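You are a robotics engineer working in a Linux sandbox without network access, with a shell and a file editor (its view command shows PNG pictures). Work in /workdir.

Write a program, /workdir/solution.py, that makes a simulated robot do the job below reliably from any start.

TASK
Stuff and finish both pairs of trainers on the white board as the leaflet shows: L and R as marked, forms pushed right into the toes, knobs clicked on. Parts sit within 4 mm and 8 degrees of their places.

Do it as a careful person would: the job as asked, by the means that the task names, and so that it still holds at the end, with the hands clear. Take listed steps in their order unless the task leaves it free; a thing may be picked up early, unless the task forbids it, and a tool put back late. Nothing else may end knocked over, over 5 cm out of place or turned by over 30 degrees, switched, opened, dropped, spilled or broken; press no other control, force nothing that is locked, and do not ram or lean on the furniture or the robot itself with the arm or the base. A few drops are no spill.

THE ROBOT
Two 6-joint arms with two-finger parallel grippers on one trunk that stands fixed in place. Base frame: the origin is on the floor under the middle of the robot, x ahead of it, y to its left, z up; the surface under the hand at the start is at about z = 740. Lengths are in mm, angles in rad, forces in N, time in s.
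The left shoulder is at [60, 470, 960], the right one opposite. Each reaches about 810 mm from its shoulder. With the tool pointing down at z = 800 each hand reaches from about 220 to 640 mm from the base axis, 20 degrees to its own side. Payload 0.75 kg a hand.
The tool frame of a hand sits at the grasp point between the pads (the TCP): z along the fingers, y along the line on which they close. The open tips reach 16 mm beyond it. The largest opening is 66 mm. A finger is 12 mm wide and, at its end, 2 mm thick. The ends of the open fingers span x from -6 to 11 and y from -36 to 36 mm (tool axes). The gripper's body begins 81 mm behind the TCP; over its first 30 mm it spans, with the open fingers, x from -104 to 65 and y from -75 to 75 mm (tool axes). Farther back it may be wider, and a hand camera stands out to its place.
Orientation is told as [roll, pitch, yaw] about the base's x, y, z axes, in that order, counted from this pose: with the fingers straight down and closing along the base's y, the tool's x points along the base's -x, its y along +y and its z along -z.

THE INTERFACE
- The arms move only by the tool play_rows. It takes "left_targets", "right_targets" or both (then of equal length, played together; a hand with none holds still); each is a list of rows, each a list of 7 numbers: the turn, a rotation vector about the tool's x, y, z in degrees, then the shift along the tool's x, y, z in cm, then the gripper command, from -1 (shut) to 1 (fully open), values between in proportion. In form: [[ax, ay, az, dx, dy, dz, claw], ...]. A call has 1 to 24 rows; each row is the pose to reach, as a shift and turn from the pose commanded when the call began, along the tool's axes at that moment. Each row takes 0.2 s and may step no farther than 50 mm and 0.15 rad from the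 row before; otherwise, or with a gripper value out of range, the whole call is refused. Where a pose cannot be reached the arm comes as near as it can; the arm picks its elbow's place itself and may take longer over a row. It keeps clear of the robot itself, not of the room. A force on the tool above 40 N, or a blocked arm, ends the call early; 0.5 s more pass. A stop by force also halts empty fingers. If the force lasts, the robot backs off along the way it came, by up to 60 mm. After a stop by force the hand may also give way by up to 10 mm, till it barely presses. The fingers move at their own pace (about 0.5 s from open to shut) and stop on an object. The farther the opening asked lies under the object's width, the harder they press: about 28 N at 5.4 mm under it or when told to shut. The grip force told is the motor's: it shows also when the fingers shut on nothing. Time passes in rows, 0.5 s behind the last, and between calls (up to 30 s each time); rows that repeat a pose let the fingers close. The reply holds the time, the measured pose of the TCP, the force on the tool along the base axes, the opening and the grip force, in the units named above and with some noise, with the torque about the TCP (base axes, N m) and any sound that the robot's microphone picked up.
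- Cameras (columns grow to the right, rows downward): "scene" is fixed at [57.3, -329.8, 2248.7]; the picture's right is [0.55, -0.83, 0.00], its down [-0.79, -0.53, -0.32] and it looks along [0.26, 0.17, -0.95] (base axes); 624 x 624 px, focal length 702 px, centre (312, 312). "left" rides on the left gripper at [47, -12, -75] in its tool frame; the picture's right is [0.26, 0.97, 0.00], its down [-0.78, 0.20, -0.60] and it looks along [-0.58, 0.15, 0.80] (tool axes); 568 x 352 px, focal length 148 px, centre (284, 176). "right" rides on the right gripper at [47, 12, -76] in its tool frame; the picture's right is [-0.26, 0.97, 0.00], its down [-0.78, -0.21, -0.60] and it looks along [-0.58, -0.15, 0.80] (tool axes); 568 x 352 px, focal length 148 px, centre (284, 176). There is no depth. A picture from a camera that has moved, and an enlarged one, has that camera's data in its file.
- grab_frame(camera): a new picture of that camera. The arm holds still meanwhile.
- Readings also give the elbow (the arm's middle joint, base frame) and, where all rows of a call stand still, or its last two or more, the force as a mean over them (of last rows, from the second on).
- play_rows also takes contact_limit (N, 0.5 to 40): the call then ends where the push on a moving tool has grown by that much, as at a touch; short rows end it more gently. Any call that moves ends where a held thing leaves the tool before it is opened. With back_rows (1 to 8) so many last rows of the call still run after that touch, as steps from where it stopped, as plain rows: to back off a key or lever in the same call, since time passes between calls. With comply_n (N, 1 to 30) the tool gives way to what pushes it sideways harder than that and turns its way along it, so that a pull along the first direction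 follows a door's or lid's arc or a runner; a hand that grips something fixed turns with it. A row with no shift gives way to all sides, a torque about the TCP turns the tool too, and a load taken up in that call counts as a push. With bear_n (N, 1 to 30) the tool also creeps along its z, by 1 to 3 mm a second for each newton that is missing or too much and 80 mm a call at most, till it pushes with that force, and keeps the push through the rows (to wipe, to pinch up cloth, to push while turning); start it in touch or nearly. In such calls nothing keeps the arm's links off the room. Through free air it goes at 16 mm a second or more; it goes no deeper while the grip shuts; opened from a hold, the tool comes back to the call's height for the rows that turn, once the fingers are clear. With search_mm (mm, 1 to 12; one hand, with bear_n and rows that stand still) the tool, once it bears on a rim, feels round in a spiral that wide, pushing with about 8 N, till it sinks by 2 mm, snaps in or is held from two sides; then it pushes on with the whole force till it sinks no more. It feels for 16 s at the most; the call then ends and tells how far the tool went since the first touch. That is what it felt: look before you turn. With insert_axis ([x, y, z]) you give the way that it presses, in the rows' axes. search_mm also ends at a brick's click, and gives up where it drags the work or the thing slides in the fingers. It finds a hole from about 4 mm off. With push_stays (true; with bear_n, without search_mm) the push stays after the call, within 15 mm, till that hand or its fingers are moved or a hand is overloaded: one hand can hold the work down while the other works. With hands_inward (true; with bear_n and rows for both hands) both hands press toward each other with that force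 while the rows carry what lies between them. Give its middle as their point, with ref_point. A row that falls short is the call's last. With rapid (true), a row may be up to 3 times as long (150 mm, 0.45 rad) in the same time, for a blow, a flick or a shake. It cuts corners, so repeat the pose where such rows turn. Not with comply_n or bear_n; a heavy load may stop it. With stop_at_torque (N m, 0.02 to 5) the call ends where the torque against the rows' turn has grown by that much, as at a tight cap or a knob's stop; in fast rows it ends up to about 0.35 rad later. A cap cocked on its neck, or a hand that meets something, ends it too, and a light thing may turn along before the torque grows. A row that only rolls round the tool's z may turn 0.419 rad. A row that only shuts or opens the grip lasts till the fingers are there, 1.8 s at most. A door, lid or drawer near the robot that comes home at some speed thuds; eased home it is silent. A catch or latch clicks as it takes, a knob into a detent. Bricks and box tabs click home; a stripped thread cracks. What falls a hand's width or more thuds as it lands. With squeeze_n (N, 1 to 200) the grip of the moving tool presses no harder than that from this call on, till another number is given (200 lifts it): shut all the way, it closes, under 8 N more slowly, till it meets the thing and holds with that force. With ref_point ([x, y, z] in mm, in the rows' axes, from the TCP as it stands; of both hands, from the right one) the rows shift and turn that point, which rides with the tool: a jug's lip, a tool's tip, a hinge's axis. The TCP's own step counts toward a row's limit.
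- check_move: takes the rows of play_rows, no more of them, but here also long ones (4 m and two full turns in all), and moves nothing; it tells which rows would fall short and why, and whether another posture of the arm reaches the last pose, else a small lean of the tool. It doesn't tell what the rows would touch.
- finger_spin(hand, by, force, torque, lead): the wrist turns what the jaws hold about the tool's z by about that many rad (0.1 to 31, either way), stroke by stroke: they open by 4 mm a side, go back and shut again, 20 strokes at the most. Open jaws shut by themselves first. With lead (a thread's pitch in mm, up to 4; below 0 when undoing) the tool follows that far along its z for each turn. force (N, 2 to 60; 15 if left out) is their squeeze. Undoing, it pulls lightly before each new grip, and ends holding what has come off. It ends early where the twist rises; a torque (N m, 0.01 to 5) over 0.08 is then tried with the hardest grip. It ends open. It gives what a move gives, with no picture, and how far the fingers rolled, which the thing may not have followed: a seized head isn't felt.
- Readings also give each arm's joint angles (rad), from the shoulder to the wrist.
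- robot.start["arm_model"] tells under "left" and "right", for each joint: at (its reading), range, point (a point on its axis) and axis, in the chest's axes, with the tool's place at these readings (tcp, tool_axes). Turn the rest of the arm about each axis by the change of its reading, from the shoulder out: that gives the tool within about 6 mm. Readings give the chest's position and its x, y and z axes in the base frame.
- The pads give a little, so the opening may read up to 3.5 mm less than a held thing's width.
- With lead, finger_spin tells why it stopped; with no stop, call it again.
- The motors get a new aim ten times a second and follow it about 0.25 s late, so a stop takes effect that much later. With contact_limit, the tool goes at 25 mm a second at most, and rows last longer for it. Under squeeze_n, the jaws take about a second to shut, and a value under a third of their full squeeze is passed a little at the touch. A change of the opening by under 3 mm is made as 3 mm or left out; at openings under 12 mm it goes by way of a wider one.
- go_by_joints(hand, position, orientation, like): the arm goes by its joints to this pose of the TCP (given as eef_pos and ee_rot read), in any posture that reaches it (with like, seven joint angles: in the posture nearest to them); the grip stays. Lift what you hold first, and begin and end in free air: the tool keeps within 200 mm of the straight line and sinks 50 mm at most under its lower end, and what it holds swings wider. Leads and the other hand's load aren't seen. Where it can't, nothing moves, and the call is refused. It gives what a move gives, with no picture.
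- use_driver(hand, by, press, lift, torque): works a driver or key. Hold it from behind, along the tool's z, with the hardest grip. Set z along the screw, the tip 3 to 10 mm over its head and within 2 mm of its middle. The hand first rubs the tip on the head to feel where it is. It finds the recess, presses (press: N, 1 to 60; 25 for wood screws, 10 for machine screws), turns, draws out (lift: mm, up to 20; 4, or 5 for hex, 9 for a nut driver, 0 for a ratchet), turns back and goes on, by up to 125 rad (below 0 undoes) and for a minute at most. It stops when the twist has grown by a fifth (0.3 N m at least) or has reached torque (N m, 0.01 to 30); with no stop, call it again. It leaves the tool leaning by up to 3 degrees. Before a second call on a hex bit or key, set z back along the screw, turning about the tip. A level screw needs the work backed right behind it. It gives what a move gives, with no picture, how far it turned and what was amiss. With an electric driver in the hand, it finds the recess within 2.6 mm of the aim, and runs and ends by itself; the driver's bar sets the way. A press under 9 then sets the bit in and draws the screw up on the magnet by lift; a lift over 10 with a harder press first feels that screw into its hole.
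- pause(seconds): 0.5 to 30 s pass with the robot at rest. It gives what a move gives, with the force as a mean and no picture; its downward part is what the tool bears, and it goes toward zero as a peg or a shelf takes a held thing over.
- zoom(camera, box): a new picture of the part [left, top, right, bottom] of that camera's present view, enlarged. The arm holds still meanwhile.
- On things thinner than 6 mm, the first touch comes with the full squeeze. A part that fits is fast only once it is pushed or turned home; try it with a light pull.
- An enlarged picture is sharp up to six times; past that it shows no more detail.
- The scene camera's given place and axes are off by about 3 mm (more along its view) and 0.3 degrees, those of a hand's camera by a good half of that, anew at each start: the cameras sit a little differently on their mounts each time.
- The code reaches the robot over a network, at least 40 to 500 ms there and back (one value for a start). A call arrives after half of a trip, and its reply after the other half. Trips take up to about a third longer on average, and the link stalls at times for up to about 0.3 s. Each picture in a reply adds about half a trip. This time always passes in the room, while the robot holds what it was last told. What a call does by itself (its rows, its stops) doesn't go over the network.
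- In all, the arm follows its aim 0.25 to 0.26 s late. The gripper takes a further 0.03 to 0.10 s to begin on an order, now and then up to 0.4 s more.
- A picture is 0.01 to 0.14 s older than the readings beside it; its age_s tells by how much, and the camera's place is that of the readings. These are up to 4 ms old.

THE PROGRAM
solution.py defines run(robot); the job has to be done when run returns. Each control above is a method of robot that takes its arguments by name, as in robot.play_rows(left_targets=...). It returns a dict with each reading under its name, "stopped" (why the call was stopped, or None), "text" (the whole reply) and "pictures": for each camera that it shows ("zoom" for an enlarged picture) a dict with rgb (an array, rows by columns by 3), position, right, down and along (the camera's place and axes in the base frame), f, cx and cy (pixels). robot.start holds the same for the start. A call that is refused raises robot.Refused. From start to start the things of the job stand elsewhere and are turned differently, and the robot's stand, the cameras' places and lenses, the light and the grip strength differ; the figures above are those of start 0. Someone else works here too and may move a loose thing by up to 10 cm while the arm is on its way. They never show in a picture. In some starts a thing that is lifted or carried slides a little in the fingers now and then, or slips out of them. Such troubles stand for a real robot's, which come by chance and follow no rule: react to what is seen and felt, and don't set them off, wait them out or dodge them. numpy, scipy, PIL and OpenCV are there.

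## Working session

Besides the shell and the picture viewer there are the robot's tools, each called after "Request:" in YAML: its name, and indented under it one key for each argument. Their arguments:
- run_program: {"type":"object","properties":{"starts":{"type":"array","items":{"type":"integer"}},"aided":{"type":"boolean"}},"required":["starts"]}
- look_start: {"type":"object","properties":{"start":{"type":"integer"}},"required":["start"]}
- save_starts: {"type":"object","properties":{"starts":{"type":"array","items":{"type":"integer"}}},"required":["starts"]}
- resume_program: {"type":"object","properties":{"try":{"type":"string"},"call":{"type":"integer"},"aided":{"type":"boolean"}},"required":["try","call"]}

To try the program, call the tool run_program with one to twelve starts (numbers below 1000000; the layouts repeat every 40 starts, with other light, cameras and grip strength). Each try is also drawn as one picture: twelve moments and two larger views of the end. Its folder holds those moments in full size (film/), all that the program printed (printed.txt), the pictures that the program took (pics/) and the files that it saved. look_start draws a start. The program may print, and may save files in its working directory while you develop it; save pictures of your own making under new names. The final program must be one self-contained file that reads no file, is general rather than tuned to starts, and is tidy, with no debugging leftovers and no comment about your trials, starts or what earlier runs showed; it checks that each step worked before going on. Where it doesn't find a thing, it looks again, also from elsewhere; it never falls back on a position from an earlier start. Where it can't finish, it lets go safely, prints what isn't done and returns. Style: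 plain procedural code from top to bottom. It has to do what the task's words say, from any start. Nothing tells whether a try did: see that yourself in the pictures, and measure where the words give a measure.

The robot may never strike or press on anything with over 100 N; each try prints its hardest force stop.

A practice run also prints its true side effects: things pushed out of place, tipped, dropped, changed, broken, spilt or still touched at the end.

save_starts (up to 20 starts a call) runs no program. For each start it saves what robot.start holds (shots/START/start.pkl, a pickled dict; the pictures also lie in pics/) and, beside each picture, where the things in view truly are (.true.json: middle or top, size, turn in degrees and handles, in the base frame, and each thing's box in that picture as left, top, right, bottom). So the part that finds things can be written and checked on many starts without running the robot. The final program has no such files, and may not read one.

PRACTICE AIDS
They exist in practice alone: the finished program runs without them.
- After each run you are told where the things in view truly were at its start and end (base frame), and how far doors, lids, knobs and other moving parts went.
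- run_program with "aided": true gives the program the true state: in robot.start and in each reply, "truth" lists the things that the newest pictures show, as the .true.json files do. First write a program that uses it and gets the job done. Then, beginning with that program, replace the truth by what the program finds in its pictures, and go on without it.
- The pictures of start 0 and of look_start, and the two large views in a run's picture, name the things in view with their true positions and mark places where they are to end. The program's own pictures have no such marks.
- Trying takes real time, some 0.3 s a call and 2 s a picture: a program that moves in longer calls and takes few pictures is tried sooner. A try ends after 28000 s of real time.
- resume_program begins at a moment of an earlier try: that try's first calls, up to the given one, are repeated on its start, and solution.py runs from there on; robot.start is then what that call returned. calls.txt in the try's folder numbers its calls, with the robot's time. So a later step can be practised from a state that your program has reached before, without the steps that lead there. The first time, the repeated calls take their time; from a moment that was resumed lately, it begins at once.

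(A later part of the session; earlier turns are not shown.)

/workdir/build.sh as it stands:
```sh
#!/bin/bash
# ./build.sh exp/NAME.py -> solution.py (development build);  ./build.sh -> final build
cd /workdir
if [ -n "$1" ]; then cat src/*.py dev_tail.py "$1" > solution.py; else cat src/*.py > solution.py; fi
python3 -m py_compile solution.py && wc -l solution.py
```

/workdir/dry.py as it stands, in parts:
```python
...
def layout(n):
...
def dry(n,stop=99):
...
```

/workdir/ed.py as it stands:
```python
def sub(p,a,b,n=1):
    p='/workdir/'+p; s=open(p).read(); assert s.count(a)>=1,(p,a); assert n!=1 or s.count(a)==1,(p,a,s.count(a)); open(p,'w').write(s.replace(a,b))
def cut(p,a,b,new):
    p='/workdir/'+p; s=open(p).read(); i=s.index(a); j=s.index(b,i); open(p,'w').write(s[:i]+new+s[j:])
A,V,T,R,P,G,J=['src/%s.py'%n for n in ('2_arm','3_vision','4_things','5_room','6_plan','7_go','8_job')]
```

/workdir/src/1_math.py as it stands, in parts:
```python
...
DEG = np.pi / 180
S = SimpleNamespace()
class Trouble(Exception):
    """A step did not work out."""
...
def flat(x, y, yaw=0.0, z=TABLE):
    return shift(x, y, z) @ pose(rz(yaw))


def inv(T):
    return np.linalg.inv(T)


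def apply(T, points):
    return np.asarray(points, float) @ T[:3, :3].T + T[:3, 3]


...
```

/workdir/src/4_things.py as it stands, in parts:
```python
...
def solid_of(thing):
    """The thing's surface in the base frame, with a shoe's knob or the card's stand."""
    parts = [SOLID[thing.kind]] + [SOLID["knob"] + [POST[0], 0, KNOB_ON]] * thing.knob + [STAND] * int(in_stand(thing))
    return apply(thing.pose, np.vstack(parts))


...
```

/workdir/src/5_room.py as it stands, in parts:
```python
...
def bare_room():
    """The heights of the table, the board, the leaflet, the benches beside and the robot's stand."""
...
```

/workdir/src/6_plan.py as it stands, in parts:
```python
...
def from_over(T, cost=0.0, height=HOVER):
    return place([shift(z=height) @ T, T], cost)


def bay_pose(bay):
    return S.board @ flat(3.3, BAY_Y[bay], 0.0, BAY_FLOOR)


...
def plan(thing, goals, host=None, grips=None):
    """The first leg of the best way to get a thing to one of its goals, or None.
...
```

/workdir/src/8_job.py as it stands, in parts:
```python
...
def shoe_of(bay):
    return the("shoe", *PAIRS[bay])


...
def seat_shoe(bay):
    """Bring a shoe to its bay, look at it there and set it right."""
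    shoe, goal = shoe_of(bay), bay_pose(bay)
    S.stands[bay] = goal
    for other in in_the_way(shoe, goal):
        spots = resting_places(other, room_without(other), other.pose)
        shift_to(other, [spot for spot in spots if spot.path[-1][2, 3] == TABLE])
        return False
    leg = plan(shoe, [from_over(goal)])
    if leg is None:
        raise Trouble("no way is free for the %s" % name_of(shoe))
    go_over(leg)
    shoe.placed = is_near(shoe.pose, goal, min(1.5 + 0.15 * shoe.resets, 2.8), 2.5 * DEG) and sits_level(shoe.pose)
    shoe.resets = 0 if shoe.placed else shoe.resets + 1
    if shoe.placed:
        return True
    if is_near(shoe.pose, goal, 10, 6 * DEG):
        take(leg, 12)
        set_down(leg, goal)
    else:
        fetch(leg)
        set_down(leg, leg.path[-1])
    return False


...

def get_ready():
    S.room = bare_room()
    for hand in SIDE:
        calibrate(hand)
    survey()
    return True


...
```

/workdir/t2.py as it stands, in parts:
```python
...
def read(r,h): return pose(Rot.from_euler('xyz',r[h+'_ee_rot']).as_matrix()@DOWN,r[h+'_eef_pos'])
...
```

Request:
run_program:
  starts: [30,31,32,33,34,35,36,37,38,39]
  aided: false

```text
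start 30: the program ran to its end; ended at 1861 s after 1051 calls; force stops 0; side effects: none; picture: runs/086_start30/film.png
truly, at the start (base frame, mm): small black trainer middle [581.0, -177.0, 787.0], turned -56.0 degrees; small shoe form middle [384.0, 541.0, 756.0], turned 151.0 degrees; small black trainer middle [517.0, 569.0, 787.0], turned -176.0 degrees; small shoe form middle [370.0, 385.0, 756.0], turned 171.0 degrees; small orange trainer middle [549.0, 388.0, 787.0], turned -89.0 degrees; small shoe form middle [379.0, -136.0, 756.0], turned 74.0 degrees; small orange trainer middle [643.0, -341.0, 787.0], turned 86.0 degrees; small shoe form middle [387.0, -337.0, 756.0], turned -61.0 degrees; black size ring middle [319.0, 174.0, 747.0], turned 114.0 degrees; orange size ring middle [327.0, 32.0, 747.0], turned -76.0 degrees; yellow lot card middle [357.0, -41.0, 782.0], turned 29.0 degrees; lacing knob middle [345.0, 290.0, 746.0], turned -96.0 degrees; lacing knob middle [390.0, 221.0, 746.0], turned -90.0 degrees; lacing knob middle [384.0, 173.0, 746.0], turned -156.0 degrees; lacing knob middle [337.0, 123.0, 746.0], turned -95.0 degrees; card stand middle [357.0, -41.0, 749.0], turned 29.0 degrees
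truly, at the end (base frame, mm): small black trainer middle [540.0, 265.0, 795.0], turned -90.0 degrees; small shoe form middle [586.0, 165.0, 783.0], turned -94.0 degrees; small black trainer middle [540.0, 164.0, 795.0], turned -91.0 degrees; small shoe form middle [585.0, 266.0, 783.0], turned -89.0 degrees; small orange trainer middle [540.0, 66.0, 795.0], turned -91.0 degrees; small shoe form middle [583.0, 62.0, 783.0], turned -91.0 degrees; small orange trainer middle [541.0, -37.0, 795.0], turned -88.0 degrees; small shoe form middle [586.0, -36.0, 783.0], turned -89.0 degrees; black size ring middle [426.0, 215.0, 763.0], turned 113.0 degrees; orange size ring middle [427.0, 14.0, 763.0], turned -87.0 degrees; yellow lot card middle [656.0, 116.0, 793.0], turned 90.0 degrees; lacing knob middle [581.0, 265.0, 822.0], turned -97.0 degrees; lacing knob middle [581.0, 164.0, 822.0], turned -109.0 degrees; lacing knob middle [581.0, 66.0, 822.0], turned 176.0 degrees; lacing knob middle [582.0, -36.0, 822.0], turned -99.0 degrees
truly, parts that move: small orange left trainer tongue turns from -40 (shut) to 75 (open) degrees: 0 at the start, -1.2 to 53.9 on the way, 0.3 at the end; small black left trainer tongue turns from -40 (shut) to 75 (open) degrees: 0 at the start, -0.7 to 54.6 on the way, 0.9 at the end; small black right trainer tongue turns from -40 (shut) to 75 (open) degrees: 0 at the start, -0.3 to 54.4 on the way, 0.2 at the end; small orange right trainer tongue turns from -40 (shut) to 75 (open) degrees: 0 at the start, -0.5 to 56.1 on the way, 0.5 at the end
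Trouble: the right arm was stopped: stopped in row 4 (right hand): the held thing left the tool; the commanded pose is now the measured one
All done.

start 31: the program ran to its end; ended at 253 s after 168 calls; force stops 0; side effects: none; picture: runs/086_start31/film.png
truly, at the start (base frame, mm): small black trainer middle [551.0, -177.0, 787.0], turned 93.0 degrees; small shoe form middle [384.0, 509.0, 756.0], turned 142.0 degrees; small black trainer middle [551.0, 550.0, 787.0], turned 147.0 degrees; small shoe form middle [387.0, 357.0, 756.0], turned -155.0 degrees; small orange trainer middle [638.0, 351.0, 787.0], turned -103.0 degrees; small shoe form middle [371.0, -215.0, 756.0], turned 16.0 degrees; small orange trainer middle [649.0, -288.0, 787.0], turned 87.0 degrees; small shoe form middle [553.0, -475.0, 756.0], turned 3.0 degrees; black size ring middle [449.0, -277.0, 747.0], turned -111.0 degrees; orange size ring middle [378.0, 17.0, 747.0], turned -108.0 degrees; yellow lot card middle [360.0, -100.0, 782.0], turned -2.0 degrees; lacing knob middle [378.0, 240.0, 746.0], turned -122.0 degrees; lacing knob middle [371.0, 185.0, 746.0], turned -78.0 degrees; lacing knob middle [346.0, 123.0, 746.0], turned -70.0 degrees; lacing knob middle [362.0, 66.0, 746.0], turned -81.0 degrees; card stand middle [360.0, -100.0, 749.0], turned -2.0 degrees
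truly, at the end (base frame, mm): small black trainer middle [539.0, 214.0, 795.0], turned -90.0 degrees; small shoe form middle [384.0, 509.0, 756.0], turned 142.0 degrees; small black trainer middle [540.0, 117.0, 795.0], turned -91.0 degrees; small shoe form middle [387.0, 357.0, 756.0], turned -155.0 degrees; small orange trainer middle [727.0, 388.0, 787.0], turned -106.0 degrees; small shoe form middle [371.0, -215.0, 756.0], turned 16.0 degrees; small orange trainer middle [649.0, -288.0, 787.0], turned 87.0 degrees; small shoe form middle [553.0, -475.0, 756.0], turned 3.0 degrees; black size ring middle [449.0, -277.0, 747.0], turned -111.0 degrees; orange size ring middle [378.0, 17.0, 747.0], turned -108.0 degrees; yellow lot card middle [360.0, -100.0, 782.0], turned -2.0 degrees; lacing knob middle [378.0, 240.0, 746.0], turned -122.0 degrees; lacing knob middle [371.0, 185.0, 746.0], turned -78.0 degrees; lacing knob middle [346.0, 123.0, 746.0], turned -70.0 degrees; lacing knob middle [362.0, 66.0, 746.0], turned -81.0 degrees
truly, parts that move: small orange left trainer tongue turns from -40 (shut) to 75 (open) degrees: 0 at the start, 0 to 0.1 on the way, 0.1 at the end; small black left trainer tongue turns from -40 (shut) to 75 (open) degrees: 0 at the start, -4.5 to 2.5 on the way, 0.1 at the end; small black right trainer tongue turns from -40 (shut) to 75 (open) degrees: 0 at the start, 0 to 0.3 on the way, 0.2 at the end
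Trouble: the orange L shoe is not where it was
Trouble: no way is free for the orange L shoe
Trouble: no way is free for the orange L shoe
Trouble: no way is free for the orange L shoe
Trouble: no way is free for the orange L shoe
Trouble: no way is free for the orange L shoe
Trouble: no way is free for the orange L shoe
Not done: the orange L trainer in its bay; the orange R trainer in its bay; a form in the toe of the black L trainer; a form in the toe of the black R trainer; a form in the toe of the orange L trainer; a form in the toe of the orange R trainer; a knob on the black L trainer; a knob on the black R trainer; a knob on the orange L trainer; a knob on the orange R trainer; making way; the black ring on its peg; the orange ring on its peg; the card in its slot; a last look at the black L trainer; a last look at the black R trainer; a last look at the orange L trainer; a last look at the orange R trainer

start 32: the program ran to its end; ended at 1662 s after 1055 calls; force stops 0; side effects: none; picture: runs/086_start32/film.png
truly, at the start (base frame, mm): small black trainer middle [550.0, -235.0, 787.0], turned -100.0 degrees; small shoe form middle [309.0, 405.0, 756.0], turned -173.0 degrees; small black trainer middle [493.0, 467.0, 787.0], turned 108.0 degrees; small shoe form middle [311.0, 279.0, 756.0], turned -176.0 degrees; small orange trainer middle [488.0, 310.0, 787.0], turned -91.0 degrees; small shoe form middle [328.0, -236.0, 756.0], turned 6.0 degrees; small orange trainer middle [636.0, -429.0, 787.0], turned -112.0 degrees; small shoe form middle [397.0, -497.0, 756.0], turned 111.0 degrees; black size ring middle [358.0, -350.0, 747.0], turned -115.0 degrees; orange size ring middle [400.0, -291.0, 747.0], turned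 0.0 degrees; yellow lot card middle [302.0, -114.0, 782.0], turned 10.0 degrees; lacing knob middle [338.0, 196.0, 746.0], turned -1.0 degrees; lacing knob middle [324.0, 143.0, 746.0], turned -170.0 degrees; lacing knob middle [338.0, 69.0, 746.0], turned -67.0 degrees; lacing knob middle [342.0, -18.0, 746.0], turned 179.0 degrees; small black left trainer tongue middle [552.0, -235.0, 805.0], turned to 0.0 degrees (shut -40.0, open 75.0)
truly, at the end (base frame, mm): small black trainer middle [489.0, 164.0, 795.0], turned -89.0 degrees; small shoe form middle [535.0, 66.0, 783.0], turned -92.0 degrees; small black trainer middle [490.0, 64.0, 795.0], turned -90.0 degrees; small shoe form middle [534.0, 166.0, 783.0], turned -86.0 degrees; small orange trainer middle [491.0, -36.0, 795.0], turned -90.0 degrees; small shoe form middle [537.0, -36.0, 783.0], turned -89.0 degrees; small orange trainer middle [489.0, -135.0, 795.0], turned -90.0 degrees; small shoe form middle [536.0, -134.0, 783.0], turned -93.0 degrees; black size ring middle [376.0, 115.0, 763.0], turned 166.0 degrees; orange size ring middle [376.0, -86.0, 763.0], turned -69.0 degrees; yellow lot card middle [609.0, 16.0, 793.0], turned 90.0 degrees; lacing knob middle [532.0, 64.0, 822.0], turned -1.0 degrees; lacing knob middle [531.0, 166.0, 822.0], turned -169.0 degrees; lacing knob middle [532.0, -35.0, 822.0], turned -40.0 degrees; lacing knob middle [531.0, -135.0, 822.0], turned 180.0 degrees
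truly, parts that move: small black left trainer tongue turns from -40 (shut) to 75 (open) degrees: 0 at the start, -0.8 to 54 on the way, 0.2 at the end; small orange left trainer tongue turns from -40 (shut) to 75 (open) degrees: 0 at the start, -0.3 to 54.4 on the way, 0.4 at the end; small black right trainer tongue turns from -40 (shut) to 75 (open) degrees: 0 at the start, -1 to 54.1 on the way, 0.1 at the end; small orange right trainer tongue turns from -40 (shut) to 75 (open) degrees: 0 at the start, -0.3 to 54 on the way, 0.8 at the end
Trouble: the left arm was stopped: stopped in row 4 (left hand): the held thing left the tool; the commanded pose is now the measured one
Trouble: the left arm was stopped: stopped in row 4 (left hand): the held thing left the tool; the commanded pose is now the measured one
All done.

start 33: the program ran to its end; ended at 1627 s after 984 calls; force stops 0; side effects: none; picture: runs/086_start33/film.png
truly, at the start (base frame, mm): small black trainer middle [499.0, -196.0, 787.0], turned -90.0 degrees; small shoe form middle [383.0, 536.0, 756.0], turned 100.0 degrees; small black trainer middle [614.0, 510.0, 787.0], turned 69.0 degrees; small shoe form middle [314.0, 380.0, 756.0], turned -159.0 degrees; small orange trainer middle [555.0, 324.0, 787.0], turned -98.0 degrees; small shoe form middle [317.0, -235.0, 756.0], turned -10.0 degrees; small orange trainer middle [684.0, -332.0, 787.0], turned 98.0 degrees; small shoe form middle [435.0, -319.0, 756.0], turned 171.0 degrees; black size ring middle [248.0, 86.0, 747.0], turned -46.0 degrees; orange size ring middle [334.0, -19.0, 747.0], turned -86.0 degrees; yellow lot card middle [309.0, -74.0, 782.0], turned -4.0 degrees; lacing knob middle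 [327.0, 249.0, 746.0], turned -96.0 degrees; lacing knob middle [293.0, 170.0, 746.0], turned 123.0 degrees; lacing knob middle [308.0, 123.0, 746.0], turned -90.0 degrees; lacing knob middle [281.0, 24.0, 746.0], turned -84.0 degrees; small orange left trainer tongue middle [557.0, 325.0, 805.0], turned to 0.0 degrees (shut -40.0, open 75.0)
truly, at the end (base frame, mm): small black trainer middle [490.0, 215.0, 795.0], turned -90.0 degrees; small shoe form middle [536.0, 216.0, 783.0], turned -89.0 degrees; small black trainer middle [490.0, 114.0, 795.0], turned -90.0 degrees; small shoe form middle [536.0, 114.0, 783.0], turned -91.0 degrees; small orange trainer middle [491.0, 15.0, 795.0], turned -92.0 degrees; small shoe form middle [536.0, -84.0, 783.0], turned -92.0 degrees; small orange trainer middle [491.0, -85.0, 795.0], turned -89.0 degrees; small shoe form middle [538.0, 11.0, 783.0], turned -93.0 degrees; black size ring middle [377.0, 164.0, 763.0], turned 147.0 degrees; orange size ring middle [376.0, -35.0, 763.0], turned -85.0 degrees; yellow lot card middle [603.0, 66.0, 793.0], turned 90.0 degrees; lacing knob middle [532.0, 14.0, 822.0], turned -171.0 degrees; lacing knob middle [531.0, 216.0, 822.0], turned 122.0 degrees; lacing knob middle [532.0, 114.0, 822.0], turned -90.0 degrees; lacing knob middle [532.0, -85.0, 822.0], turned 127.0 degrees
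truly, parts that move: small orange left trainer tongue turns from -40 (shut) to 75 (open) degrees: 0 at the start, 0 to 51 on the way, 1 at the end; small black left trainer tongue turns from -40 (shut) to 75 (open) degrees: 0 at the start, -0.3 to 53.8 on the way, 0.9 at the end; small black right trainer tongue turns from -40 (shut) to 75 (open) degrees: 0 at the start, -0.3 to 54.1 on the way, 0.9 at the end; small orange right trainer tongue turns from -40 (shut) to 75 (open) degrees: 0 at the start, -0.6 to 55 on the way, 0.8 at the end
All done.

start 34: the program ran to its end; ended at 3008 s after 1759 calls; force stops 0; side effects: kids card on the floor; picture: runs/086_start34/film.png
truly, at the start (base frame, mm): small black trainer middle [584.0, -260.0, 787.0], turned -95.0 degrees; small shoe form middle [443.0, 485.0, 756.0], turned 137.0 degrees; small black trainer middle [578.0, 464.0, 787.0], turned -178.0 degrees; small shoe form middle [404.0, 327.0, 756.0], turned 179.0 degrees; small orange trainer middle [572.0, 291.0, 787.0], turned -90.0 degrees; small shoe form middle [391.0, -265.0, 756.0], turned -2.0 degrees; small orange trainer middle [606.0, -400.0, 787.0], turned 75.0 degrees; small shoe form middle [362.0, -398.0, 756.0], turned 173.0 degrees; black size ring middle [400.0, 242.0, 747.0], turned 68.0 degrees; orange size ring middle [395.0, -90.0, 747.0], turned -141.0 degrees; yellow lot card middle [363.0, -155.0, 782.0], turned -3.0 degrees; lacing knob middle [366.0, 180.0, 746.0], turned -130.0 degrees; lacing knob middle [331.0, 72.0, 746.0], turned -97.0 degrees; lacing knob middle [342.0, -58.0, 746.0], turned -2.0 degrees; lacing knob middle [393.0, 96.0, 746.0], turned -112.0 degrees; card stand middle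 [363.0, -155.0, 749.0], turned -3.0 degrees
truly, at the end (base frame, mm): small black trainer middle [539.0, 166.0, 795.0], turned -91.0 degrees; small shoe form middle [586.0, 165.0, 783.0], turned -93.0 degrees; small black trainer middle [540.0, 67.0, 795.0], turned -91.0 degrees; small shoe form middle [583.0, 65.0, 783.0], turned -92.0 degrees; small orange trainer middle [540.0, -37.0, 795.0], turned -90.0 degrees; small shoe form middle [585.0, -133.0, 783.0], turned -90.0 degrees; small orange trainer middle [540.0, -135.0, 795.0], turned -90.0 degrees; small shoe form middle [587.0, -39.0, 783.0], turned -88.0 degrees; black size ring middle [427.0, 115.0, 763.0], turned 147.0 degrees; orange size ring middle [427.0, -85.0, 763.0], turned -144.0 degrees; yellow lot card middle [-539.0, -301.0, 1.0], turned -109.0 degrees; lacing knob middle [581.0, 166.0, 822.0], turned 155.0 degrees; lacing knob middle [581.0, -135.0, 822.0], turned -98.0 degrees; lacing knob middle [582.0, -36.0, 822.0], turned 28.0 degrees; lacing knob middle [581.0, 66.0, 822.0], turned -138.0 degrees
truly, parts that move: small orange left trainer tongue turns from -40 (shut) to 75 (open) degrees: 0 at the start, -0.4 to 56.5 on the way, 0.3 at the end; small black left trainer tongue turns from -40 (shut) to 75 (open) degrees: 0 at the start, -16.2 to 54.1 on the way, 0.7 at the end; small black right trainer tongue turns from -40 (shut) to 75 (open) degrees: 0 at the start, -6.1 to 51.6 on the way, -1.2 at the end; small orange right trainer tongue turns from -40 (shut) to 75 (open) degrees: 0 at the start, -1.6 to 54.6 on the way, 0.6 at the end
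Trouble: the black L shoe is not where it was
Trouble: the card is not held well
Trouble: the card is not to be seen
Trouble: the card is not to be seen
Trouble: the card is not to be seen
Trouble: the card is not to be seen
Trouble: the card is not to be seen
Trouble: the card is not to be seen
Not done: making way; the card in its slot; a last look at the black L trainer; a last look at the black R trainer; a last look at the orange L trainer; a last look at the orange R trainer

start 35: the program ran to its end; ended at 2189 s after 1364 calls; force stops 0; side effects: none; picture: runs/086_start35/film.png
truly, at the start (base frame, mm): small black trainer middle [615.0, -290.0, 787.0], turned -81.0 degrees; small shoe form middle [467.0, 375.0, 756.0], turned -173.0 degrees; small black trainer middle [653.0, 396.0, 787.0], turned -88.0 degrees; small shoe form middle [480.0, 237.0, 756.0], turned 170.0 degrees; small orange trainer middle [659.0, 275.0, 787.0], turned -90.0 degrees; small shoe form middle [421.0, -289.0, 756.0], turned 2.0 degrees; small orange trainer middle [632.0, -492.0, 787.0], turned -155.0 degrees; small shoe form middle [447.0, -504.0, 756.0], turned -83.0 degrees; black size ring middle [381.0, -130.0, 747.0], turned -88.0 degrees; orange size ring middle [385.0, -81.0, 747.0], turned -27.0 degrees; yellow lot card middle [414.0, -198.0, 782.0], turned 5.0 degrees; lacing knob middle [393.0, 155.0, 746.0], turned 79.0 degrees; lacing knob middle [408.0, 93.0, 746.0], turned -174.0 degrees; lacing knob middle [444.0, 38.0, 746.0], turned 157.0 degrees; lacing knob middle [413.0, -26.0, 746.0], turned -101.0 degrees; card stand middle [414.0, -198.0, 749.0], turned 5.0 degrees
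truly, at the end (base frame, mm): small black trainer middle [591.0, 115.0, 795.0], turned -92.0 degrees; small shoe form middle [635.0, 113.0, 783.0], turned -92.0 degrees; small black trainer middle [592.0, 15.0, 795.0], turned -92.0 degrees; small shoe form middle [637.0, 14.0, 783.0], turned -90.0 degrees; small orange trainer middle [590.0, -87.0, 795.0], turned -89.0 degrees; small shoe form middle [636.0, -85.0, 783.0], turned -88.0 degrees; small orange trainer middle [590.0, -186.0, 795.0], turned -90.0 degrees; small shoe form middle [635.0, -184.0, 783.0], turned -87.0 degrees; black size ring middle [477.0, 65.0, 763.0], turned 1.0 degrees; orange size ring middle [476.0, -135.0, 763.0], turned -25.0 degrees; yellow lot card middle [706.0, -36.0, 793.0], turned 90.0 degrees; lacing knob middle [632.0, 115.0, 822.0], turned -9.0 degrees; lacing knob middle [631.0, -85.0, 822.0], turned 155.0 degrees; lacing knob middle [633.0, 13.0, 822.0], turned 110.0 degrees; lacing knob middle [631.0, -186.0, 822.0], turned -105.0 degrees
truly, parts that move: small orange left trainer tongue turns from -40 (shut) to 75 (open) degrees: 0 at the start, -0.2 to 54.1 on the way, 0.5 at the end; small black left trainer tongue turns from -40 (shut) to 75 (open) degrees: 0 at the start, -0.5 to 54 on the way, 0.3 at the end; small black right trainer tongue turns from -40 (shut) to 75 (open) degrees: 0 at the start, -1.7 to 62.5 on the way, 0.4 at the end; small orange right trainer tongue turns from -40 (shut) to 75 (open) degrees: 0 at the start, -0.2 to 52.5 on the way, 0.2 at the end
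All done.

start 36: the program ran to its end; ended at 1961 s after 1178 calls; force stops 0; side effects: none; picture: runs/086_start36/film.png
truly, at the start (base frame, mm): small black trainer middle [621.0, -189.0, 787.0], turned 108.0 degrees; small shoe form middle [423.0, 477.0, 756.0], turned 169.0 degrees; small black trainer middle [608.0, 519.0, 787.0], turned -174.0 degrees; small shoe form middle [323.0, 362.0, 756.0], turned 177.0 degrees; small orange trainer middle [494.0, 340.0, 787.0], turned -92.0 degrees; small shoe form middle [305.0, -208.0, 756.0], turned 3.0 degrees; small orange trainer middle [511.0, -432.0, 787.0], turned -165.0 degrees; small shoe form middle [321.0, -409.0, 756.0], turned -26.0 degrees; black size ring middle [305.0, -47.0, 747.0], turned -79.0 degrees; orange size ring middle [343.0, 18.0, 747.0], turned 65.0 degrees; yellow lot card middle [304.0, -104.0, 782.0], turned 9.0 degrees; lacing knob middle [270.0, 236.0, 746.0], turned -138.0 degrees; lacing knob middle [329.0, 190.0, 746.0], turned -80.0 degrees; lacing knob middle [281.0, 172.0, 746.0], turned -96.0 degrees; lacing knob middle [333.0, 99.0, 746.0], turned -113.0 degrees; card stand middle [304.0, -104.0, 749.0], turned 9.0 degrees
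truly, at the end (base frame, mm): small black trainer middle [489.0, 215.0, 795.0], turned -90.0 degrees; small shoe form middle [535.0, 214.0, 783.0], turned -90.0 degrees; small black trainer middle [491.0, 115.0, 795.0], turned -90.0 degrees; small shoe form middle [537.0, 115.0, 783.0], turned -92.0 degrees; small orange trainer middle [490.0, 14.0, 795.0], turned -90.0 degrees; small shoe form middle [535.0, 14.0, 783.0], turned -91.0 degrees; small orange trainer middle [490.0, -84.0, 795.0], turned -90.0 degrees; small shoe form middle [535.0, -84.0, 783.0], turned -90.0 degrees; black size ring middle [376.0, 165.0, 763.0], turned -77.0 degrees; orange size ring middle [376.0, -35.0, 763.0], turned 50.0 degrees; yellow lot card middle [606.0, 66.0, 793.0], turned 90.0 degrees; lacing knob middle [531.0, 14.0, 822.0], turned -59.0 degrees; lacing knob middle [533.0, 115.0, 822.0], turned -82.0 degrees; lacing knob middle [531.0, 215.0, 822.0], turned -96.0 degrees; lacing knob middle [531.0, -85.0, 822.0], turned -113.0 degrees
truly, parts that move: small orange left trainer tongue turns from -40 (shut) to 75 (open) degrees: 0 at the start, -0.6 to 52.3 on the way, 1.1 at the end; small black left trainer tongue turns from -40 (shut) to 75 (open) degrees: 0 at the start, -0.3 to 54.1 on the way, 0.8 at the end; small black right trainer tongue turns from -40 (shut) to 75 (open) degrees: 0 at the start, -0.3 to 54.8 on the way, 0.4 at the end; small orange right trainer tongue turns from -40 (shut) to 75 (open) degrees: 0 at the start, -1.2 to 54.3 on the way, -0.6 at the end
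Trouble: the left arm was stopped: stopped in row 4 (left hand): the held thing left the tool; the commanded pose is now the measured one
All done.

start 37: the program ran to its end; ended at 1925 s after 1186 calls; force stops 0; side effects: none; picture: runs/086_start37/film.png
truly, at the start (base frame, mm): small black trainer middle [490.0, -214.0, 787.0], turned -91.0 degrees; small shoe form middle [295.0, 524.0, 756.0], turned 32.0 degrees; small black trainer middle [476.0, 522.0, 787.0], turned -151.0 degrees; small shoe form middle [304.0, 378.0, 756.0], turned -104.0 degrees; small orange trainer middle [509.0, 335.0, 787.0], turned -93.0 degrees; small shoe form middle [275.0, -197.0, 756.0], turned 76.0 degrees; small orange trainer middle [560.0, -349.0, 787.0], turned -108.0 degrees; small shoe form middle [344.0, -370.0, 756.0], turned 16.0 degrees; black size ring middle [254.0, 135.0, 747.0], turned -62.0 degrees; orange size ring middle [287.0, -1.0, 747.0], turned -81.0 degrees; yellow lot card middle [323.0, -102.0, 782.0], turned -2.0 degrees; lacing knob middle [345.0, 303.0, 746.0], turned 16.0 degrees; lacing knob middle [345.0, 228.0, 746.0], turned 19.0 degrees; lacing knob middle [333.0, 9.0, 746.0], turned 6.0 degrees; lacing knob middle [269.0, 57.0, 746.0], turned 23.0 degrees; card stand middle [323.0, -102.0, 749.0], turned -2.0 degrees
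truly, at the end (base frame, mm): small black trainer middle [490.0, 213.0, 795.0], turned -89.0 degrees; small shoe form middle [534.0, 215.0, 783.0], turned -89.0 degrees; small black trainer middle [491.0, 116.0, 795.0], turned -90.0 degrees; small shoe form middle [537.0, 115.0, 783.0], turned -92.0 degrees; small orange trainer middle [490.0, 15.0, 795.0], turned -90.0 degrees; small shoe form middle [535.0, -86.0, 783.0], turned -91.0 degrees; small orange trainer middle [489.0, -85.0, 795.0], turned -90.0 degrees; black size ring middle [254.0, 135.0, 747.0], turned -62.0 degrees; orange size ring middle [287.0, -1.0, 747.0], turned -81.0 degrees; yellow lot card middle [323.0, -102.0, 782.0], turned -2.0 degrees; lacing knob middle [532.0, 116.0, 822.0], turned 46.0 degrees; lacing knob middle [531.0, 15.0, 822.0], turned -55.0 degrees; lacing knob middle [532.0, 214.0, 822.0], turned 8.0 degrees; lacing knob middle [531.0, -85.0, 822.0], turned 53.0 degrees; white arch shank middle [363.0, 1110.0, 745.0], turned 0.0 degrees; right press board middle [510.0, 1018.0, 752.0], turned -91.0 degrees
truly, parts that move: small orange left trainer tongue turns from -40 (shut) to 75 (open) degrees: 0 at the start, 0 to 48.7 on the way, 0.2 at the end; small black left trainer tongue turns from -40 (shut) to 75 (open) degrees: 0 at the start, -1.7 to 54.1 on the way, 0.7 at the end; small black right trainer tongue turns from -40 (shut) to 75 (open) degrees: 0 at the start, -0.4 to 54.3 on the way, 0.7 at the end; small orange right trainer tongue turns from -40 (shut) to 75 (open) degrees: 0 at the start, -0.3 to 54.5 on the way, 0.7 at the end
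Trouble: the right arm was stopped: stopped in row 1 (right hand): the held thing left the tool; the commanded pose is now the measured one
Trouble: the black L shoe is not where it was
Trouble: the left arm was stopped: stopped in row 5 (left hand): the held thing left the tool; the commanded pose is now the measured one
Trouble: the black ring is not where it was
Trouble: the black ring is not where it was
Trouble: the black ring is not where it was
Trouble: the black ring is not where it was
Trouble: the black ring is not where it was
Trouble: the black ring is not where it was
Trouble: the black ring is not where it was
Not done: the black ring on its peg; making way; the orange ring on its peg; the card in its slot; a last look at the black L trainer; a last look at the black R trainer; a last look at the orange L trainer; a last look at the orange R trainer

start 38: the program ran to its end; ended at 315 s after 194 calls; force stops 0; side effects: none; picture: runs/086_start38/film.png
truly, at the start (base frame, mm): small black trainer middle [506.0, -350.0, 787.0], turned -97.0 degrees; small shoe form middle [437.0, 350.0, 756.0], turned -122.0 degrees; small black trainer middle [587.0, 391.0, 787.0], turned 10.0 degrees; small shoe form middle [332.0, 194.0, 756.0], turned 156.0 degrees; small orange trainer middle [636.0, 180.0, 787.0], turned -76.0 degrees; small shoe form middle [309.0, -351.0, 756.0], turned 6.0 degrees; small orange trainer middle [489.0, -561.0, 787.0], turned -178.0 degrees; small shoe form middle [347.0, -525.0, 756.0], turned -65.0 degrees; black size ring middle [286.0, -144.0, 747.0], turned -80.0 degrees; orange size ring middle [335.0, -139.0, 747.0], turned 9.0 degrees; yellow lot card middle [298.0, -247.0, 782.0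], turned -3.0 degrees; lacing knob middle [340.0, 101.0, 746.0], turned -28.0 degrees; lacing knob middle [315.0, 48.0, 746.0], turned -107.0 degrees; lacing knob middle [319.0, -34.0, 746.0], turned -70.0 degrees; lacing knob middle [318.0, -90.0, 746.0], turned -90.0 degrees; small black left trainer tongue middle [508.0, -350.0, 805.0], turned to 0.0 degrees (shut -40.0, open 75.0)
truly, at the end (base frame, mm): small black trainer middle [490.0, 63.0, 795.0], turned -90.0 degrees; small shoe form middle [437.0, 350.0, 756.0], turned -122.0 degrees; small black trainer middle [490.0, -37.0, 795.0], turned -89.0 degrees; small shoe form middle [332.0, 194.0, 756.0], turned 156.0 degrees; small orange trainer middle [691.0, 188.0, 787.0], turned -76.0 degrees; small shoe form middle [309.0, -351.0, 756.0], turned 6.0 degrees; small orange trainer middle [489.0, -561.0, 787.0], turned -178.0 degrees; small shoe form middle [347.0, -525.0, 756.0], turned -65.0 degrees; black size ring middle [286.0, -144.0, 747.0], turned -80.0 degrees; orange size ring middle [335.0, -139.0, 747.0], turned 9.0 degrees; yellow lot card middle [298.0, -247.0, 782.0], turned -3.0 degrees; lacing knob middle [340.0, 101.0, 746.0], turned -28.0 degrees; lacing knob middle [315.0, 48.0, 746.0], turned -107.0 degrees; lacing knob middle [319.0, -34.0, 746.0], turned -70.0 degrees; lacing knob middle [318.0, -90.0, 746.0], turned -90.0 degrees; white arch shank middle [363.0, 960.0, 745.0], turned 0.0 degrees
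truly, parts that move: small black left trainer tongue turns from -40 (shut) to 75 (open) degrees: 0 at the start, 0 to 0.5 on the way, 0.4 at the end; small orange left trainer tongue turns from -40 (shut) to 75 (open) degrees: 0 at the start, 0 to 0 on the way, 0 at the end; small orange right trainer tongue turns from -40 (shut) to 75 (open) degrees: 0 at the start, 0 to 0 on the way, 0 at the end; small black right trainer tongue turns from -40 (shut) to 75 (open) degrees: 0 at the start, 0 to 0.6 on the way, 0.4 at the end
Trouble: no way is free for the orange L shoe
Trouble: no way is free for the orange L shoe
Trouble: no way is free for the orange L shoe
Trouble: no way is free for the orange L shoe
Trouble: no way is free for the orange L shoe
Trouble: no way is free for the orange L shoe
Trouble: no way is free for the orange L shoe
Not done: the orange L trainer in its bay; the orange R trainer in its bay; a form in the toe of the black L trainer; a form in the toe of the black R trainer; a form in the toe of the orange L trainer; a form in the toe of the orange R trainer; a knob on the black L trainer; a knob on the black R trainer; a knob on the orange L trainer; a knob on the orange R trainer; making way; the black ring on its peg; the orange ring on its peg; the card in its slot; a last look at the black L trainer; a last look at the black R trainer; a last look at the orange L trainer; a last look at the orange R trainer

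start 39: the program ran to its end; ended at 272 s after 148 calls; force stops 0; side effects: none; picture: runs/086_start39/film.png
truly, at the start (base frame, mm): small black trainer middle [495.0, -215.0, 787.0], turned -90.0 degrees; small shoe form middle [325.0, 532.0, 756.0], turned 179.0 degrees; small black trainer middle [518.0, 542.0, 787.0], turned 107.0 degrees; small shoe form middle [336.0, 342.0, 756.0], turned 67.0 degrees; small orange trainer middle [661.0, 326.0, 787.0], turned -84.0 degrees; small shoe form middle [307.0, -198.0, 756.0], turned 114.0 degrees; small orange trainer middle [435.0, -398.0, 787.0], turned 176.0 degrees; small shoe form middle [319.0, -447.0, 756.0], turned -153.0 degrees; black size ring middle [299.0, -2.0, 747.0], turned 136.0 degrees; orange size ring middle [264.0, 88.0, 747.0], turned 10.0 degrees; yellow lot card middle [323.0, -104.0, 782.0], turned 18.0 degrees; lacing knob middle [290.0, 227.0, 746.0], turned -113.0 degrees; lacing knob middle [343.0, 207.0, 746.0], turned -64.0 degrees; lacing knob middle [328.0, 135.0, 746.0], turned -74.0 degrees; lacing knob middle [333.0, 56.0, 746.0], turned -78.0 degrees; card stand middle [323.0, -104.0, 749.0], turned 18.0 degrees
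truly, at the end (base frame, mm): small black trainer middle [490.0, 214.0, 795.0], turned -90.0 degrees; small shoe form middle [325.0, 532.0, 756.0], turned 179.0 degrees; small black trainer middle [491.0, 115.0, 795.0], turned -90.0 degrees; small shoe form middle [336.0, 342.0, 756.0], turned 67.0 degrees; small orange trainer middle [661.0, 326.0, 787.0], turned -84.0 degrees; small shoe form middle [307.0, -198.0, 756.0], turned 114.0 degrees; small orange trainer middle [435.0, -398.0, 787.0], turned 176.0 degrees; small shoe form middle [319.0, -447.0, 756.0], turned -153.0 degrees; black size ring middle [299.0, -2.0, 747.0], turned 136.0 degrees; orange size ring middle [264.0, 88.0, 747.0], turned 10.0 degrees; yellow lot card middle [323.0, -104.0, 782.0], turned 18.0 degrees; lacing knob middle [290.0, 227.0, 746.0], turned -113.0 degrees; lacing knob middle [343.0, 207.0, 746.0], turned -64.0 degrees; lacing knob middle [328.0, 135.0, 746.0], turned -74.0 degrees; lacing knob middle [333.0, 56.0, 746.0], turned -78.0 degrees
truly, parts that move: small orange left trainer tongue turns from -40 (shut) to 75 (open) degrees: 0 at the start, 0 to 0 on the way, 0 at the end; small black left trainer tongue turns from -40 (shut) to 75 (open) degrees: 0 at the start, 0 to 1.9 on the way, 1.3 at the end; small black right trainer tongue turns from -40 (shut) to 75 (open) degrees: 0 at the start, 0 to 0.4 on the way, 0.3 at the end
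Trouble: no way is free for the orange L shoe
Trouble: no way is free for the orange L shoe
Trouble: no way is free for the orange L shoe
Trouble: no way is free for the orange L shoe
Trouble: no way is free for the orange L shoe
Trouble: no way is free for the orange L shoe
Trouble: no way is free for the orange L shoe
Not done: the orange L trainer in its bay; the orange R trainer in its bay; a form in the toe of the black L trainer; a form in the toe of the black R trainer; a form in the toe of the orange L trainer; a form in the toe of the orange R trainer; a knob on the black L trainer; a knob on the black R trainer; a knob on the orange L trainer; a knob on the orange R trainer; making way; the black ring on its peg; the orange ring on its peg; the card in its slot; a last look at the black L trainer; a last look at the black R trainer; a last look at the orange L trainer; a last look at the orange R trainer
```

```bash
cd /workdir; cp solution.py bak/final_086.py; cat d.sh; cat dry.py; ls runs/086_start37/pics | tail -12; cat src/5_room.py | sed -n 1,66p
```

```text
#!/bin/bash
# ./d.sh FIRST LAST OUT : dry runs on two processors
cd /workdir; export OMP_NUM_THREADS=1 OPENBLAS_NUM_THREADS=1
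seq $1 $2 | xargs -P2 -n2 python3 dry.py > w/$3.txt 2>&1
"kinematic dry run of the real steps: python3 dry.py N... (N<20 real layouts, else mixed and jittered ones)"
exec(open('/workdir/t23.py').read().split("if __name__")[0])
import io, contextlib, os
def layout(n):
    rng=np.random.default_rng(n); setup(n%20)
    if n>=20:
        far=lambda: max(min(norm((t.pose[:3,3]-shoulder(h))[:2]) for h in SIDE) for t in S.things)
        old=S.board; B=[L[j][0] for j in range(20) if abs(L[j][0][0,3]-old[0,3])<60 and abs(L[j][0][1,3]-old[1,3])<65]
        for _ in range(20):
            new=B[rng.integers(len(B))]; D=new@inv(old)
            if max(min(norm(((D@t.pose)[:3,3]-shoulder(h))[:2]) for h in SIDE) for t in S.things)<690: break
        else: new=old; D=np.eye(4)
        S.board=new; S.room=bare_room()
        for t in S.things: t.pose=D@t.pose
        for t in S.things:
            room=room_without(t); pts=apply(inv(t.pose),solid_of(t))[::7]
            for _ in range(30):
                T=shift(*rng.uniform(-30,30,2))@t.pose@pose(rz(rng.uniform(-1,1)*(0.12 if t.kind=='card' else 0.45)+np.pi*(t.kind in('form','shoe') and rng.random()<0.15)))
                P=apply(T,pts)
                if room[cells_of(P)][:,5].max()<TABLE+1 and apply(inv(S.board),P)[:,0].min()>-232: t.pose=T; break
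    for h in SIDE:
        e=np.r_[rng.normal(0,1,12)*ERROR_SIZE[:12]*0.6,np.zeros(6)]*(n>=20)
        S.arm[h]=SimpleNamespace(errors=e,load=0.0,claw=1.0,leg=None,q=park_angles(h),lost=False,width=66)
    S.knobbed,S.stands,S.felt,S.pushes=set(),{},set(),{}; S.stuffed,S.missed_at,S.stand_was,S.robot=set(),None,None,SimpleNamespace(Refused=KeyError)
def follow(hand,path,**k): S.arm[hand].q=np.array(path[-1]); S.snapped=True
def set_claw(hand,width,**k):
    a=S.arm[hand]; a.claw=width/33-1; a.width=np.mean(a.leg.grips.widths) if a.leg else width
def sight(hand,thing,radius=7):
    if thing.kind=='card' and not in_stand(thing): thing.pose=slot_pose()
    return True
def measure_grip(leg): pass
_fi=fingers_into
def fingers_into(shoe,ch): OUT.append('F%.1f'%plan_fingers(shoe,ch)[0]); return _fi(shoe,ch)
def look_into(shoe): return shift(46)
def survey(): clear_hands()
def review(bay): return True
_fetch=fetch
def fetch(leg):
    OUT.append('%s%s%.0f%s'%(leg.thing.kind[0],leg.hand[0].upper(),leg.cost,'' if leg.last else '>(%s)'%rel(leg.path[-1]))); _fetch(leg)
def dry(n,stop=99):
    global OUT
    layout(n); OUT=[]; t0=time.time(); steps=list_steps(); ok=True
    for i,st in list(enumerate(steps))[1:stop]:
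        buf=io.StringIO()
        with contextlib.redirect_stdout(buf):
            try: ok=any(st[1](*st[2:]) for _ in range(14))
            except Trouble as e: print(e); ok=False
        if buf.getvalue() or not ok: OUT.append('[%s %d %s%s: %s]'%('NOTE' if ok else 'FAILED',i,st[1].__name__,st[2:],buf.getvalue().strip()))
        if not ok: break
    print(n,S.board[:2,3].round(),'OK' if ok else 'FAIL','%.0fs'%(time.time()-t0),' '.join(OUT),flush=True)
if __name__=='__main__':
    for n in sys.argv[1:]: dry(int(n),int(os.environ.get('STOP',99)))
973_zoom.json
973_zoom.png
976_zoom.json
976_zoom.png
987_zoom.json
987_zoom.png
991_zoom.json
991_zoom.png
992_zoom.json
992_zoom.png
994_zoom.json
994_zoom.png


# ---------------------------------------------------------------- keeping clear
# The room is a map of heights. Widened by each radius, it tells how far a point is from everything.

CELL, MAP_CORNER, MAP_SHAPE = 2.5, np.array([-100.0, -900.0]), (440, 720)
RADII = np.array([0, 2.5, 5, 7.5, 10, 15, 20], np.float32)


def shell(low, high, step=10.0):
    points = block(low, high, step)
    return points[((points == low) | (points == high)).any(1)]


def hand_shape(hand, opening):
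    """Points on the fingers, their rail, the two cameras and the wrist, in the tool frame."""
    fingers = [(x, side * (opening / 2 + y), 16 - s) for s in range(0, 90, 6) for side in (-1, 1)
               for x in np.linspace(max(-3 - 0.47 * s, -28), min(7 + 0.38 * s, 33), 2 + s // 12)
               for y in np.linspace(0, min(2 + 0.45 * s, 32), 2 + s // 18)]
    y = 12 * SIDE[hand]
    return np.vstack([fingers, shell((-25, -80, -99), (28, 80, -73)), shell((-112, -25, -138), (-55, 25, -95)),
                      shell((38, y - 12, -95), (65, y + 12, -70)), shell((-35, -35, -220), (22, 35, -99), 14)])


def bare_room():
    """The heights of the table, the board, the leaflet, the benches beside and the robot's stand."""
    cells = MAP_CORNER + CELL * grid(*map(np.arange, MAP_SHAPE))
    x, y = (apply(inv(S.board), np.c_[cells, np.zeros(len(cells))])[:, :2]).T
    from_base = np.hypot(cells[:, 0] - 60, abs(cells[:, 1]) - 470)
    layers = [BOARD_TOP * ((abs(x) < 129) & (abs(y) < 203)), SLOT_TOP * ((abs(x - SLOT) < 8) & (abs(y) < 31)),
              PEG_TOP * (np.hypot(x - PEGS["black"][0], abs(y) - PEGS["black"][1]) < 5),
              np.clip(2.1 * (x - 135), 0, 290) * (abs(y) < 320), 100 * (abs(y) > 680), 600 * (x > 400),
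              (PLATE[1] - TABLE) * (cells[:, 0] < PLATE[0]), 120 * (from_base < 110), 230 * (from_base < 70)]
    return TABLE + np.max(layers, axis=0).reshape(MAP_SHAPE).astype(np.float32)


def cells_of(points):
    i = np.clip(((points[..., :2] - MAP_CORNER) / CELL + 0.5).astype(int), 0, np.array(MAP_SHAPE) - 1)
    return i[..., 0], i[..., 1]


def room_without(*left_out, floor=0.0):
    """The widened height maps with all things but some, and nothing lower than floor over the table."""
    heights = np.maximum(S.room, np.float32(TABLE + floor))
    for thing in S.things:
        if all(thing is not other for other in left_out):
            points = solid_of(thing)
            np.maximum.at(heights, cells_of(points), points[:, 2].astype(np.float32))
    discs = [cv2.getStructuringElement(cv2.MORPH_ELLIPSE, (int(2 * r / CELL) + 1,) * 2) for r in RADII]
    return np.stack([cv2.dilate(heights, disc) for disc in discs], -1)


def clearance(room, poses, points, lift=0.0):
    """How far the points stay from everything at each pose, up to the largest radius."""
    placed = apply_each(poses, points).astype(np.float32)
    over = (placed[..., 2] + np.float32(lift))[..., None] - room[cells_of(placed)]
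    return np.minimum(over, RADII).max(-1).min(-1)


def hand_clearance(room, hand, poses, opening):
    """The hand's clearance; the fingertips may come right down to what they reach for."""
    points = hand_shape(hand, opening)
    return clearance(room, poses, points, np.clip(0.2 * (points[:, 2] + 24), 0, 8))


# ---------------------------------------------------------------- routes through free air
```

```bash
cd /workdir; cat > /tmp/e4.py <<'EOF'
exec(open('/workdir/ed.py').read())
sub(R,'''np.clip(2.1 * (x - 135), 0, 290) * (abs(y) < 320), 100 * (abs(y) > 680), 600 * (x > 400),
''','''np.clip(2.1 * (x - 135), 0, 290) * (y > -S.leaflet[-1]) * (y < S.leaflet[1]),
              100 * (abs(y) > 680), 600 * (x > 400),
''')
sub(R,'''def cells_of(points):''','''def trim_leaflet(shoe):
    """The leaflet cannot reach as far aside as a shoe that stands next to it. Tells whether that frees any room."""
    points = apply(inv(S.board), solid_of(shoe))
    y = points[points[:, 0] > 135, 1]
    if not len(y):
        return False
    side, edge = int(np.copysign(1, y.mean())), max(abs(y).min() - 20, 190)
    if edge >= S.leaflet[side]:
        return False
    S.leaflet[side] = edge
    S.room = bare_room()
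    return True


def cells_of(points):''')
sub(J,'''    leg = plan(shoe, [from_over(goal)])
    if leg is None:
        raise Trouble("no way is free''','''    leg = plan(shoe, [from_over(goal)])
    if leg is None and trim_leaflet(shoe):
        return False
    if leg is None:
        raise Trouble("no way is free''')
sub(J,'''def get_ready():
    S.room = bare_room()''','''def get_ready():
    S.leaflet = {-1: 320, 1: 320}
    S.room = bare_room()''')
EOF
python3 /tmp/e4.py; cat > t134.py <<'EOF'
exec(open('/workdir/dry.py').read().split("if __name__=='__main__'")[0])
C={39:((487,65),(661,326,-84),(435,-398,176)),38:((487,-85),(691,188,-76),(489,-561,-178)),31:((537,65),(727,388,-106),(649,-288,87))}
for n in map(int,sys.argv[1:]):
    S.leaflet={-1:320,1:320}; layout(0); B,o,r=C[n]; S.board=flat(*B,0.0,740); S.room=bare_room()
    S.things=[t for t in S.things if t.kind=='shoe']
    for b in (0,1): shoe_of(b).pose=bay_pose(b); shoe_of(b).placed=True
    for b,p in ((2,o),(3,r)): shoe_of(b).pose=flat(p[0],p[1],(p[2]+90)*DEG,740)
    OUT=[]; before=plan(shoe_of(2),[from_over(bay_pose(2))])
    try: ok=any(seat_shoe(2) for _ in range(8))
    except Trouble as e: ok=str(e)
    print(n,'before',before is not None,'after',ok,S.leaflet,OUT,flush=True)
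EOF
export OMP_NUM_THREADS=1; (timeout 45 python3 t134.py 39 31 2>&1 | tail -4) & (timeout 45 python3 t134.py 38 2>&1 | tail -4); wait; grep -n "bare_room()" src/*.py
```

```text
    S.leaflet={-1:320,1:320}; layout(0); B,o,r=C[n]; S.board=flat(*B,0.0,740); S.room=bare_room()
                              ~~~~~~^^^
  File "<string>", line 23, in layout
NameError: name 'park_angles' is not defined
    S.leaflet={-1:320,1:320}; layout(0); B,o,r=C[n]; S.board=flat(*B,0.0,740); S.room=bare_room()
                              ~~~~~~^^^
  File "<string>", line 23, in layout
NameError: name 'park_angles' is not defined
src/5_room.py:25:def bare_room():
src/5_room.py:48:    S.room = bare_room()
src/8_job.py:376:    S.room = bare_room()
```

```bash
cd /workdir; sed -i 's/q=park_angles(h),/q=beside(h),parked=beside(h),/' dry.py; export OMP_NUM_THREADS=1; (timeout 50 python3 t134.py 39 31 2>&1 | tail -4) & (timeout 50 python3 t134.py 38 2>&1 | tail -4); wait
```

```text
38 before False after True {-1: 320, 1: np.float64(200.89550741036504)} ['sL7>(-185,200,0@-90)', 'sR3']
39 before False after True {-1: 320, 1: np.float64(200.40413127762258)} ['sL3']
31 before False after True {-1: 320, 1: np.float64(248.1317642442499)} ['sL7>(120,300,0@29)', 'sL3']
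```

```bash
cd /workdir; export OMP_NUM_THREADS=1; sed -i 's/max(abs(y).min() - 20, 190)/max(abs(y).min() - 10, 190)/' src/5_room.py; sed -i 's/^    rng=np.random.default_rng(n); setup(n%20)/    S.leaflet={-1:320,1:320}; S.unseen=[]; rng=np.random.default_rng(n); setup(n%20)/' dry.py
(timeout 50 python3 t134.py 39 31 38 2>&1 | tail -4) & (timeout 50 python3 dry.py 0 2>&1 | tail -3 | cut -c1-400); wait; ./build.sh; diff bak/final_086.py solution.py; python3 -c "import solution; print(solution.run)"
```

```text
39 before False after True {-1: 320, 1: np.float64(210.40413127762258)} ['sL4']
31 before False after True {-1: 320, 1: np.float64(258.1317642442499)} ['sL7>(120,300,0@29)', 'sL3']
38 before False after True {-1: 320, 1: np.float64(210.89550741036504)} ['sL7>(-185,100,0@90)', 'sR3']
0 [487. -28.] OK 40s sR7 sL3 sL4 sR3 fL3 F0.0 F0.0 F0.0 fL4 F0.0 F0.0 F0.0 fR3 F0.0 F0.0 F0.0 fR3 F0.0 F0.0 F0.2 kL3 kL3 kR3 kR4 rL4 rR6 cR3
2273 solution.py
1124c1124,1125
<               np.clip(2.1 * (x - 135), 0, 290) * (abs(y) < 320), 100 * (abs(y) > 680), 600 * (x > 400),
---
>               np.clip(2.1 * (x - 135), 0, 290) * (y > -S.leaflet[-1]) * (y < S.leaflet[1]),
>               100 * (abs(y) > 680), 600 * (x > 400),
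1128a1130,1143
> def trim_leaflet(shoe):
>     """The leaflet cannot reach as far aside as a shoe that stands next to it. Tells whether that frees any room."""
>     points = apply(inv(S.board), solid_of(shoe))
>     y = points[points[:, 0] > 135, 1]
>     if not len(y):
>         return False
>     side, edge = int(np.copysign(1, y.mean())), max(abs(y).min() - 10, 190)
>     if edge >= S.leaflet[side]:
>         return False
>     S.leaflet[side] = edge
>     S.room = bare_room()
>     return True
> 
> 
1875a1891,1892
>     if leg is None and trim_leaflet(shoe):
>         return False
2200a2218
>     S.leaflet = {-1: 320, 1: 320}
<function run at 0x7f6e88b767a0>
```

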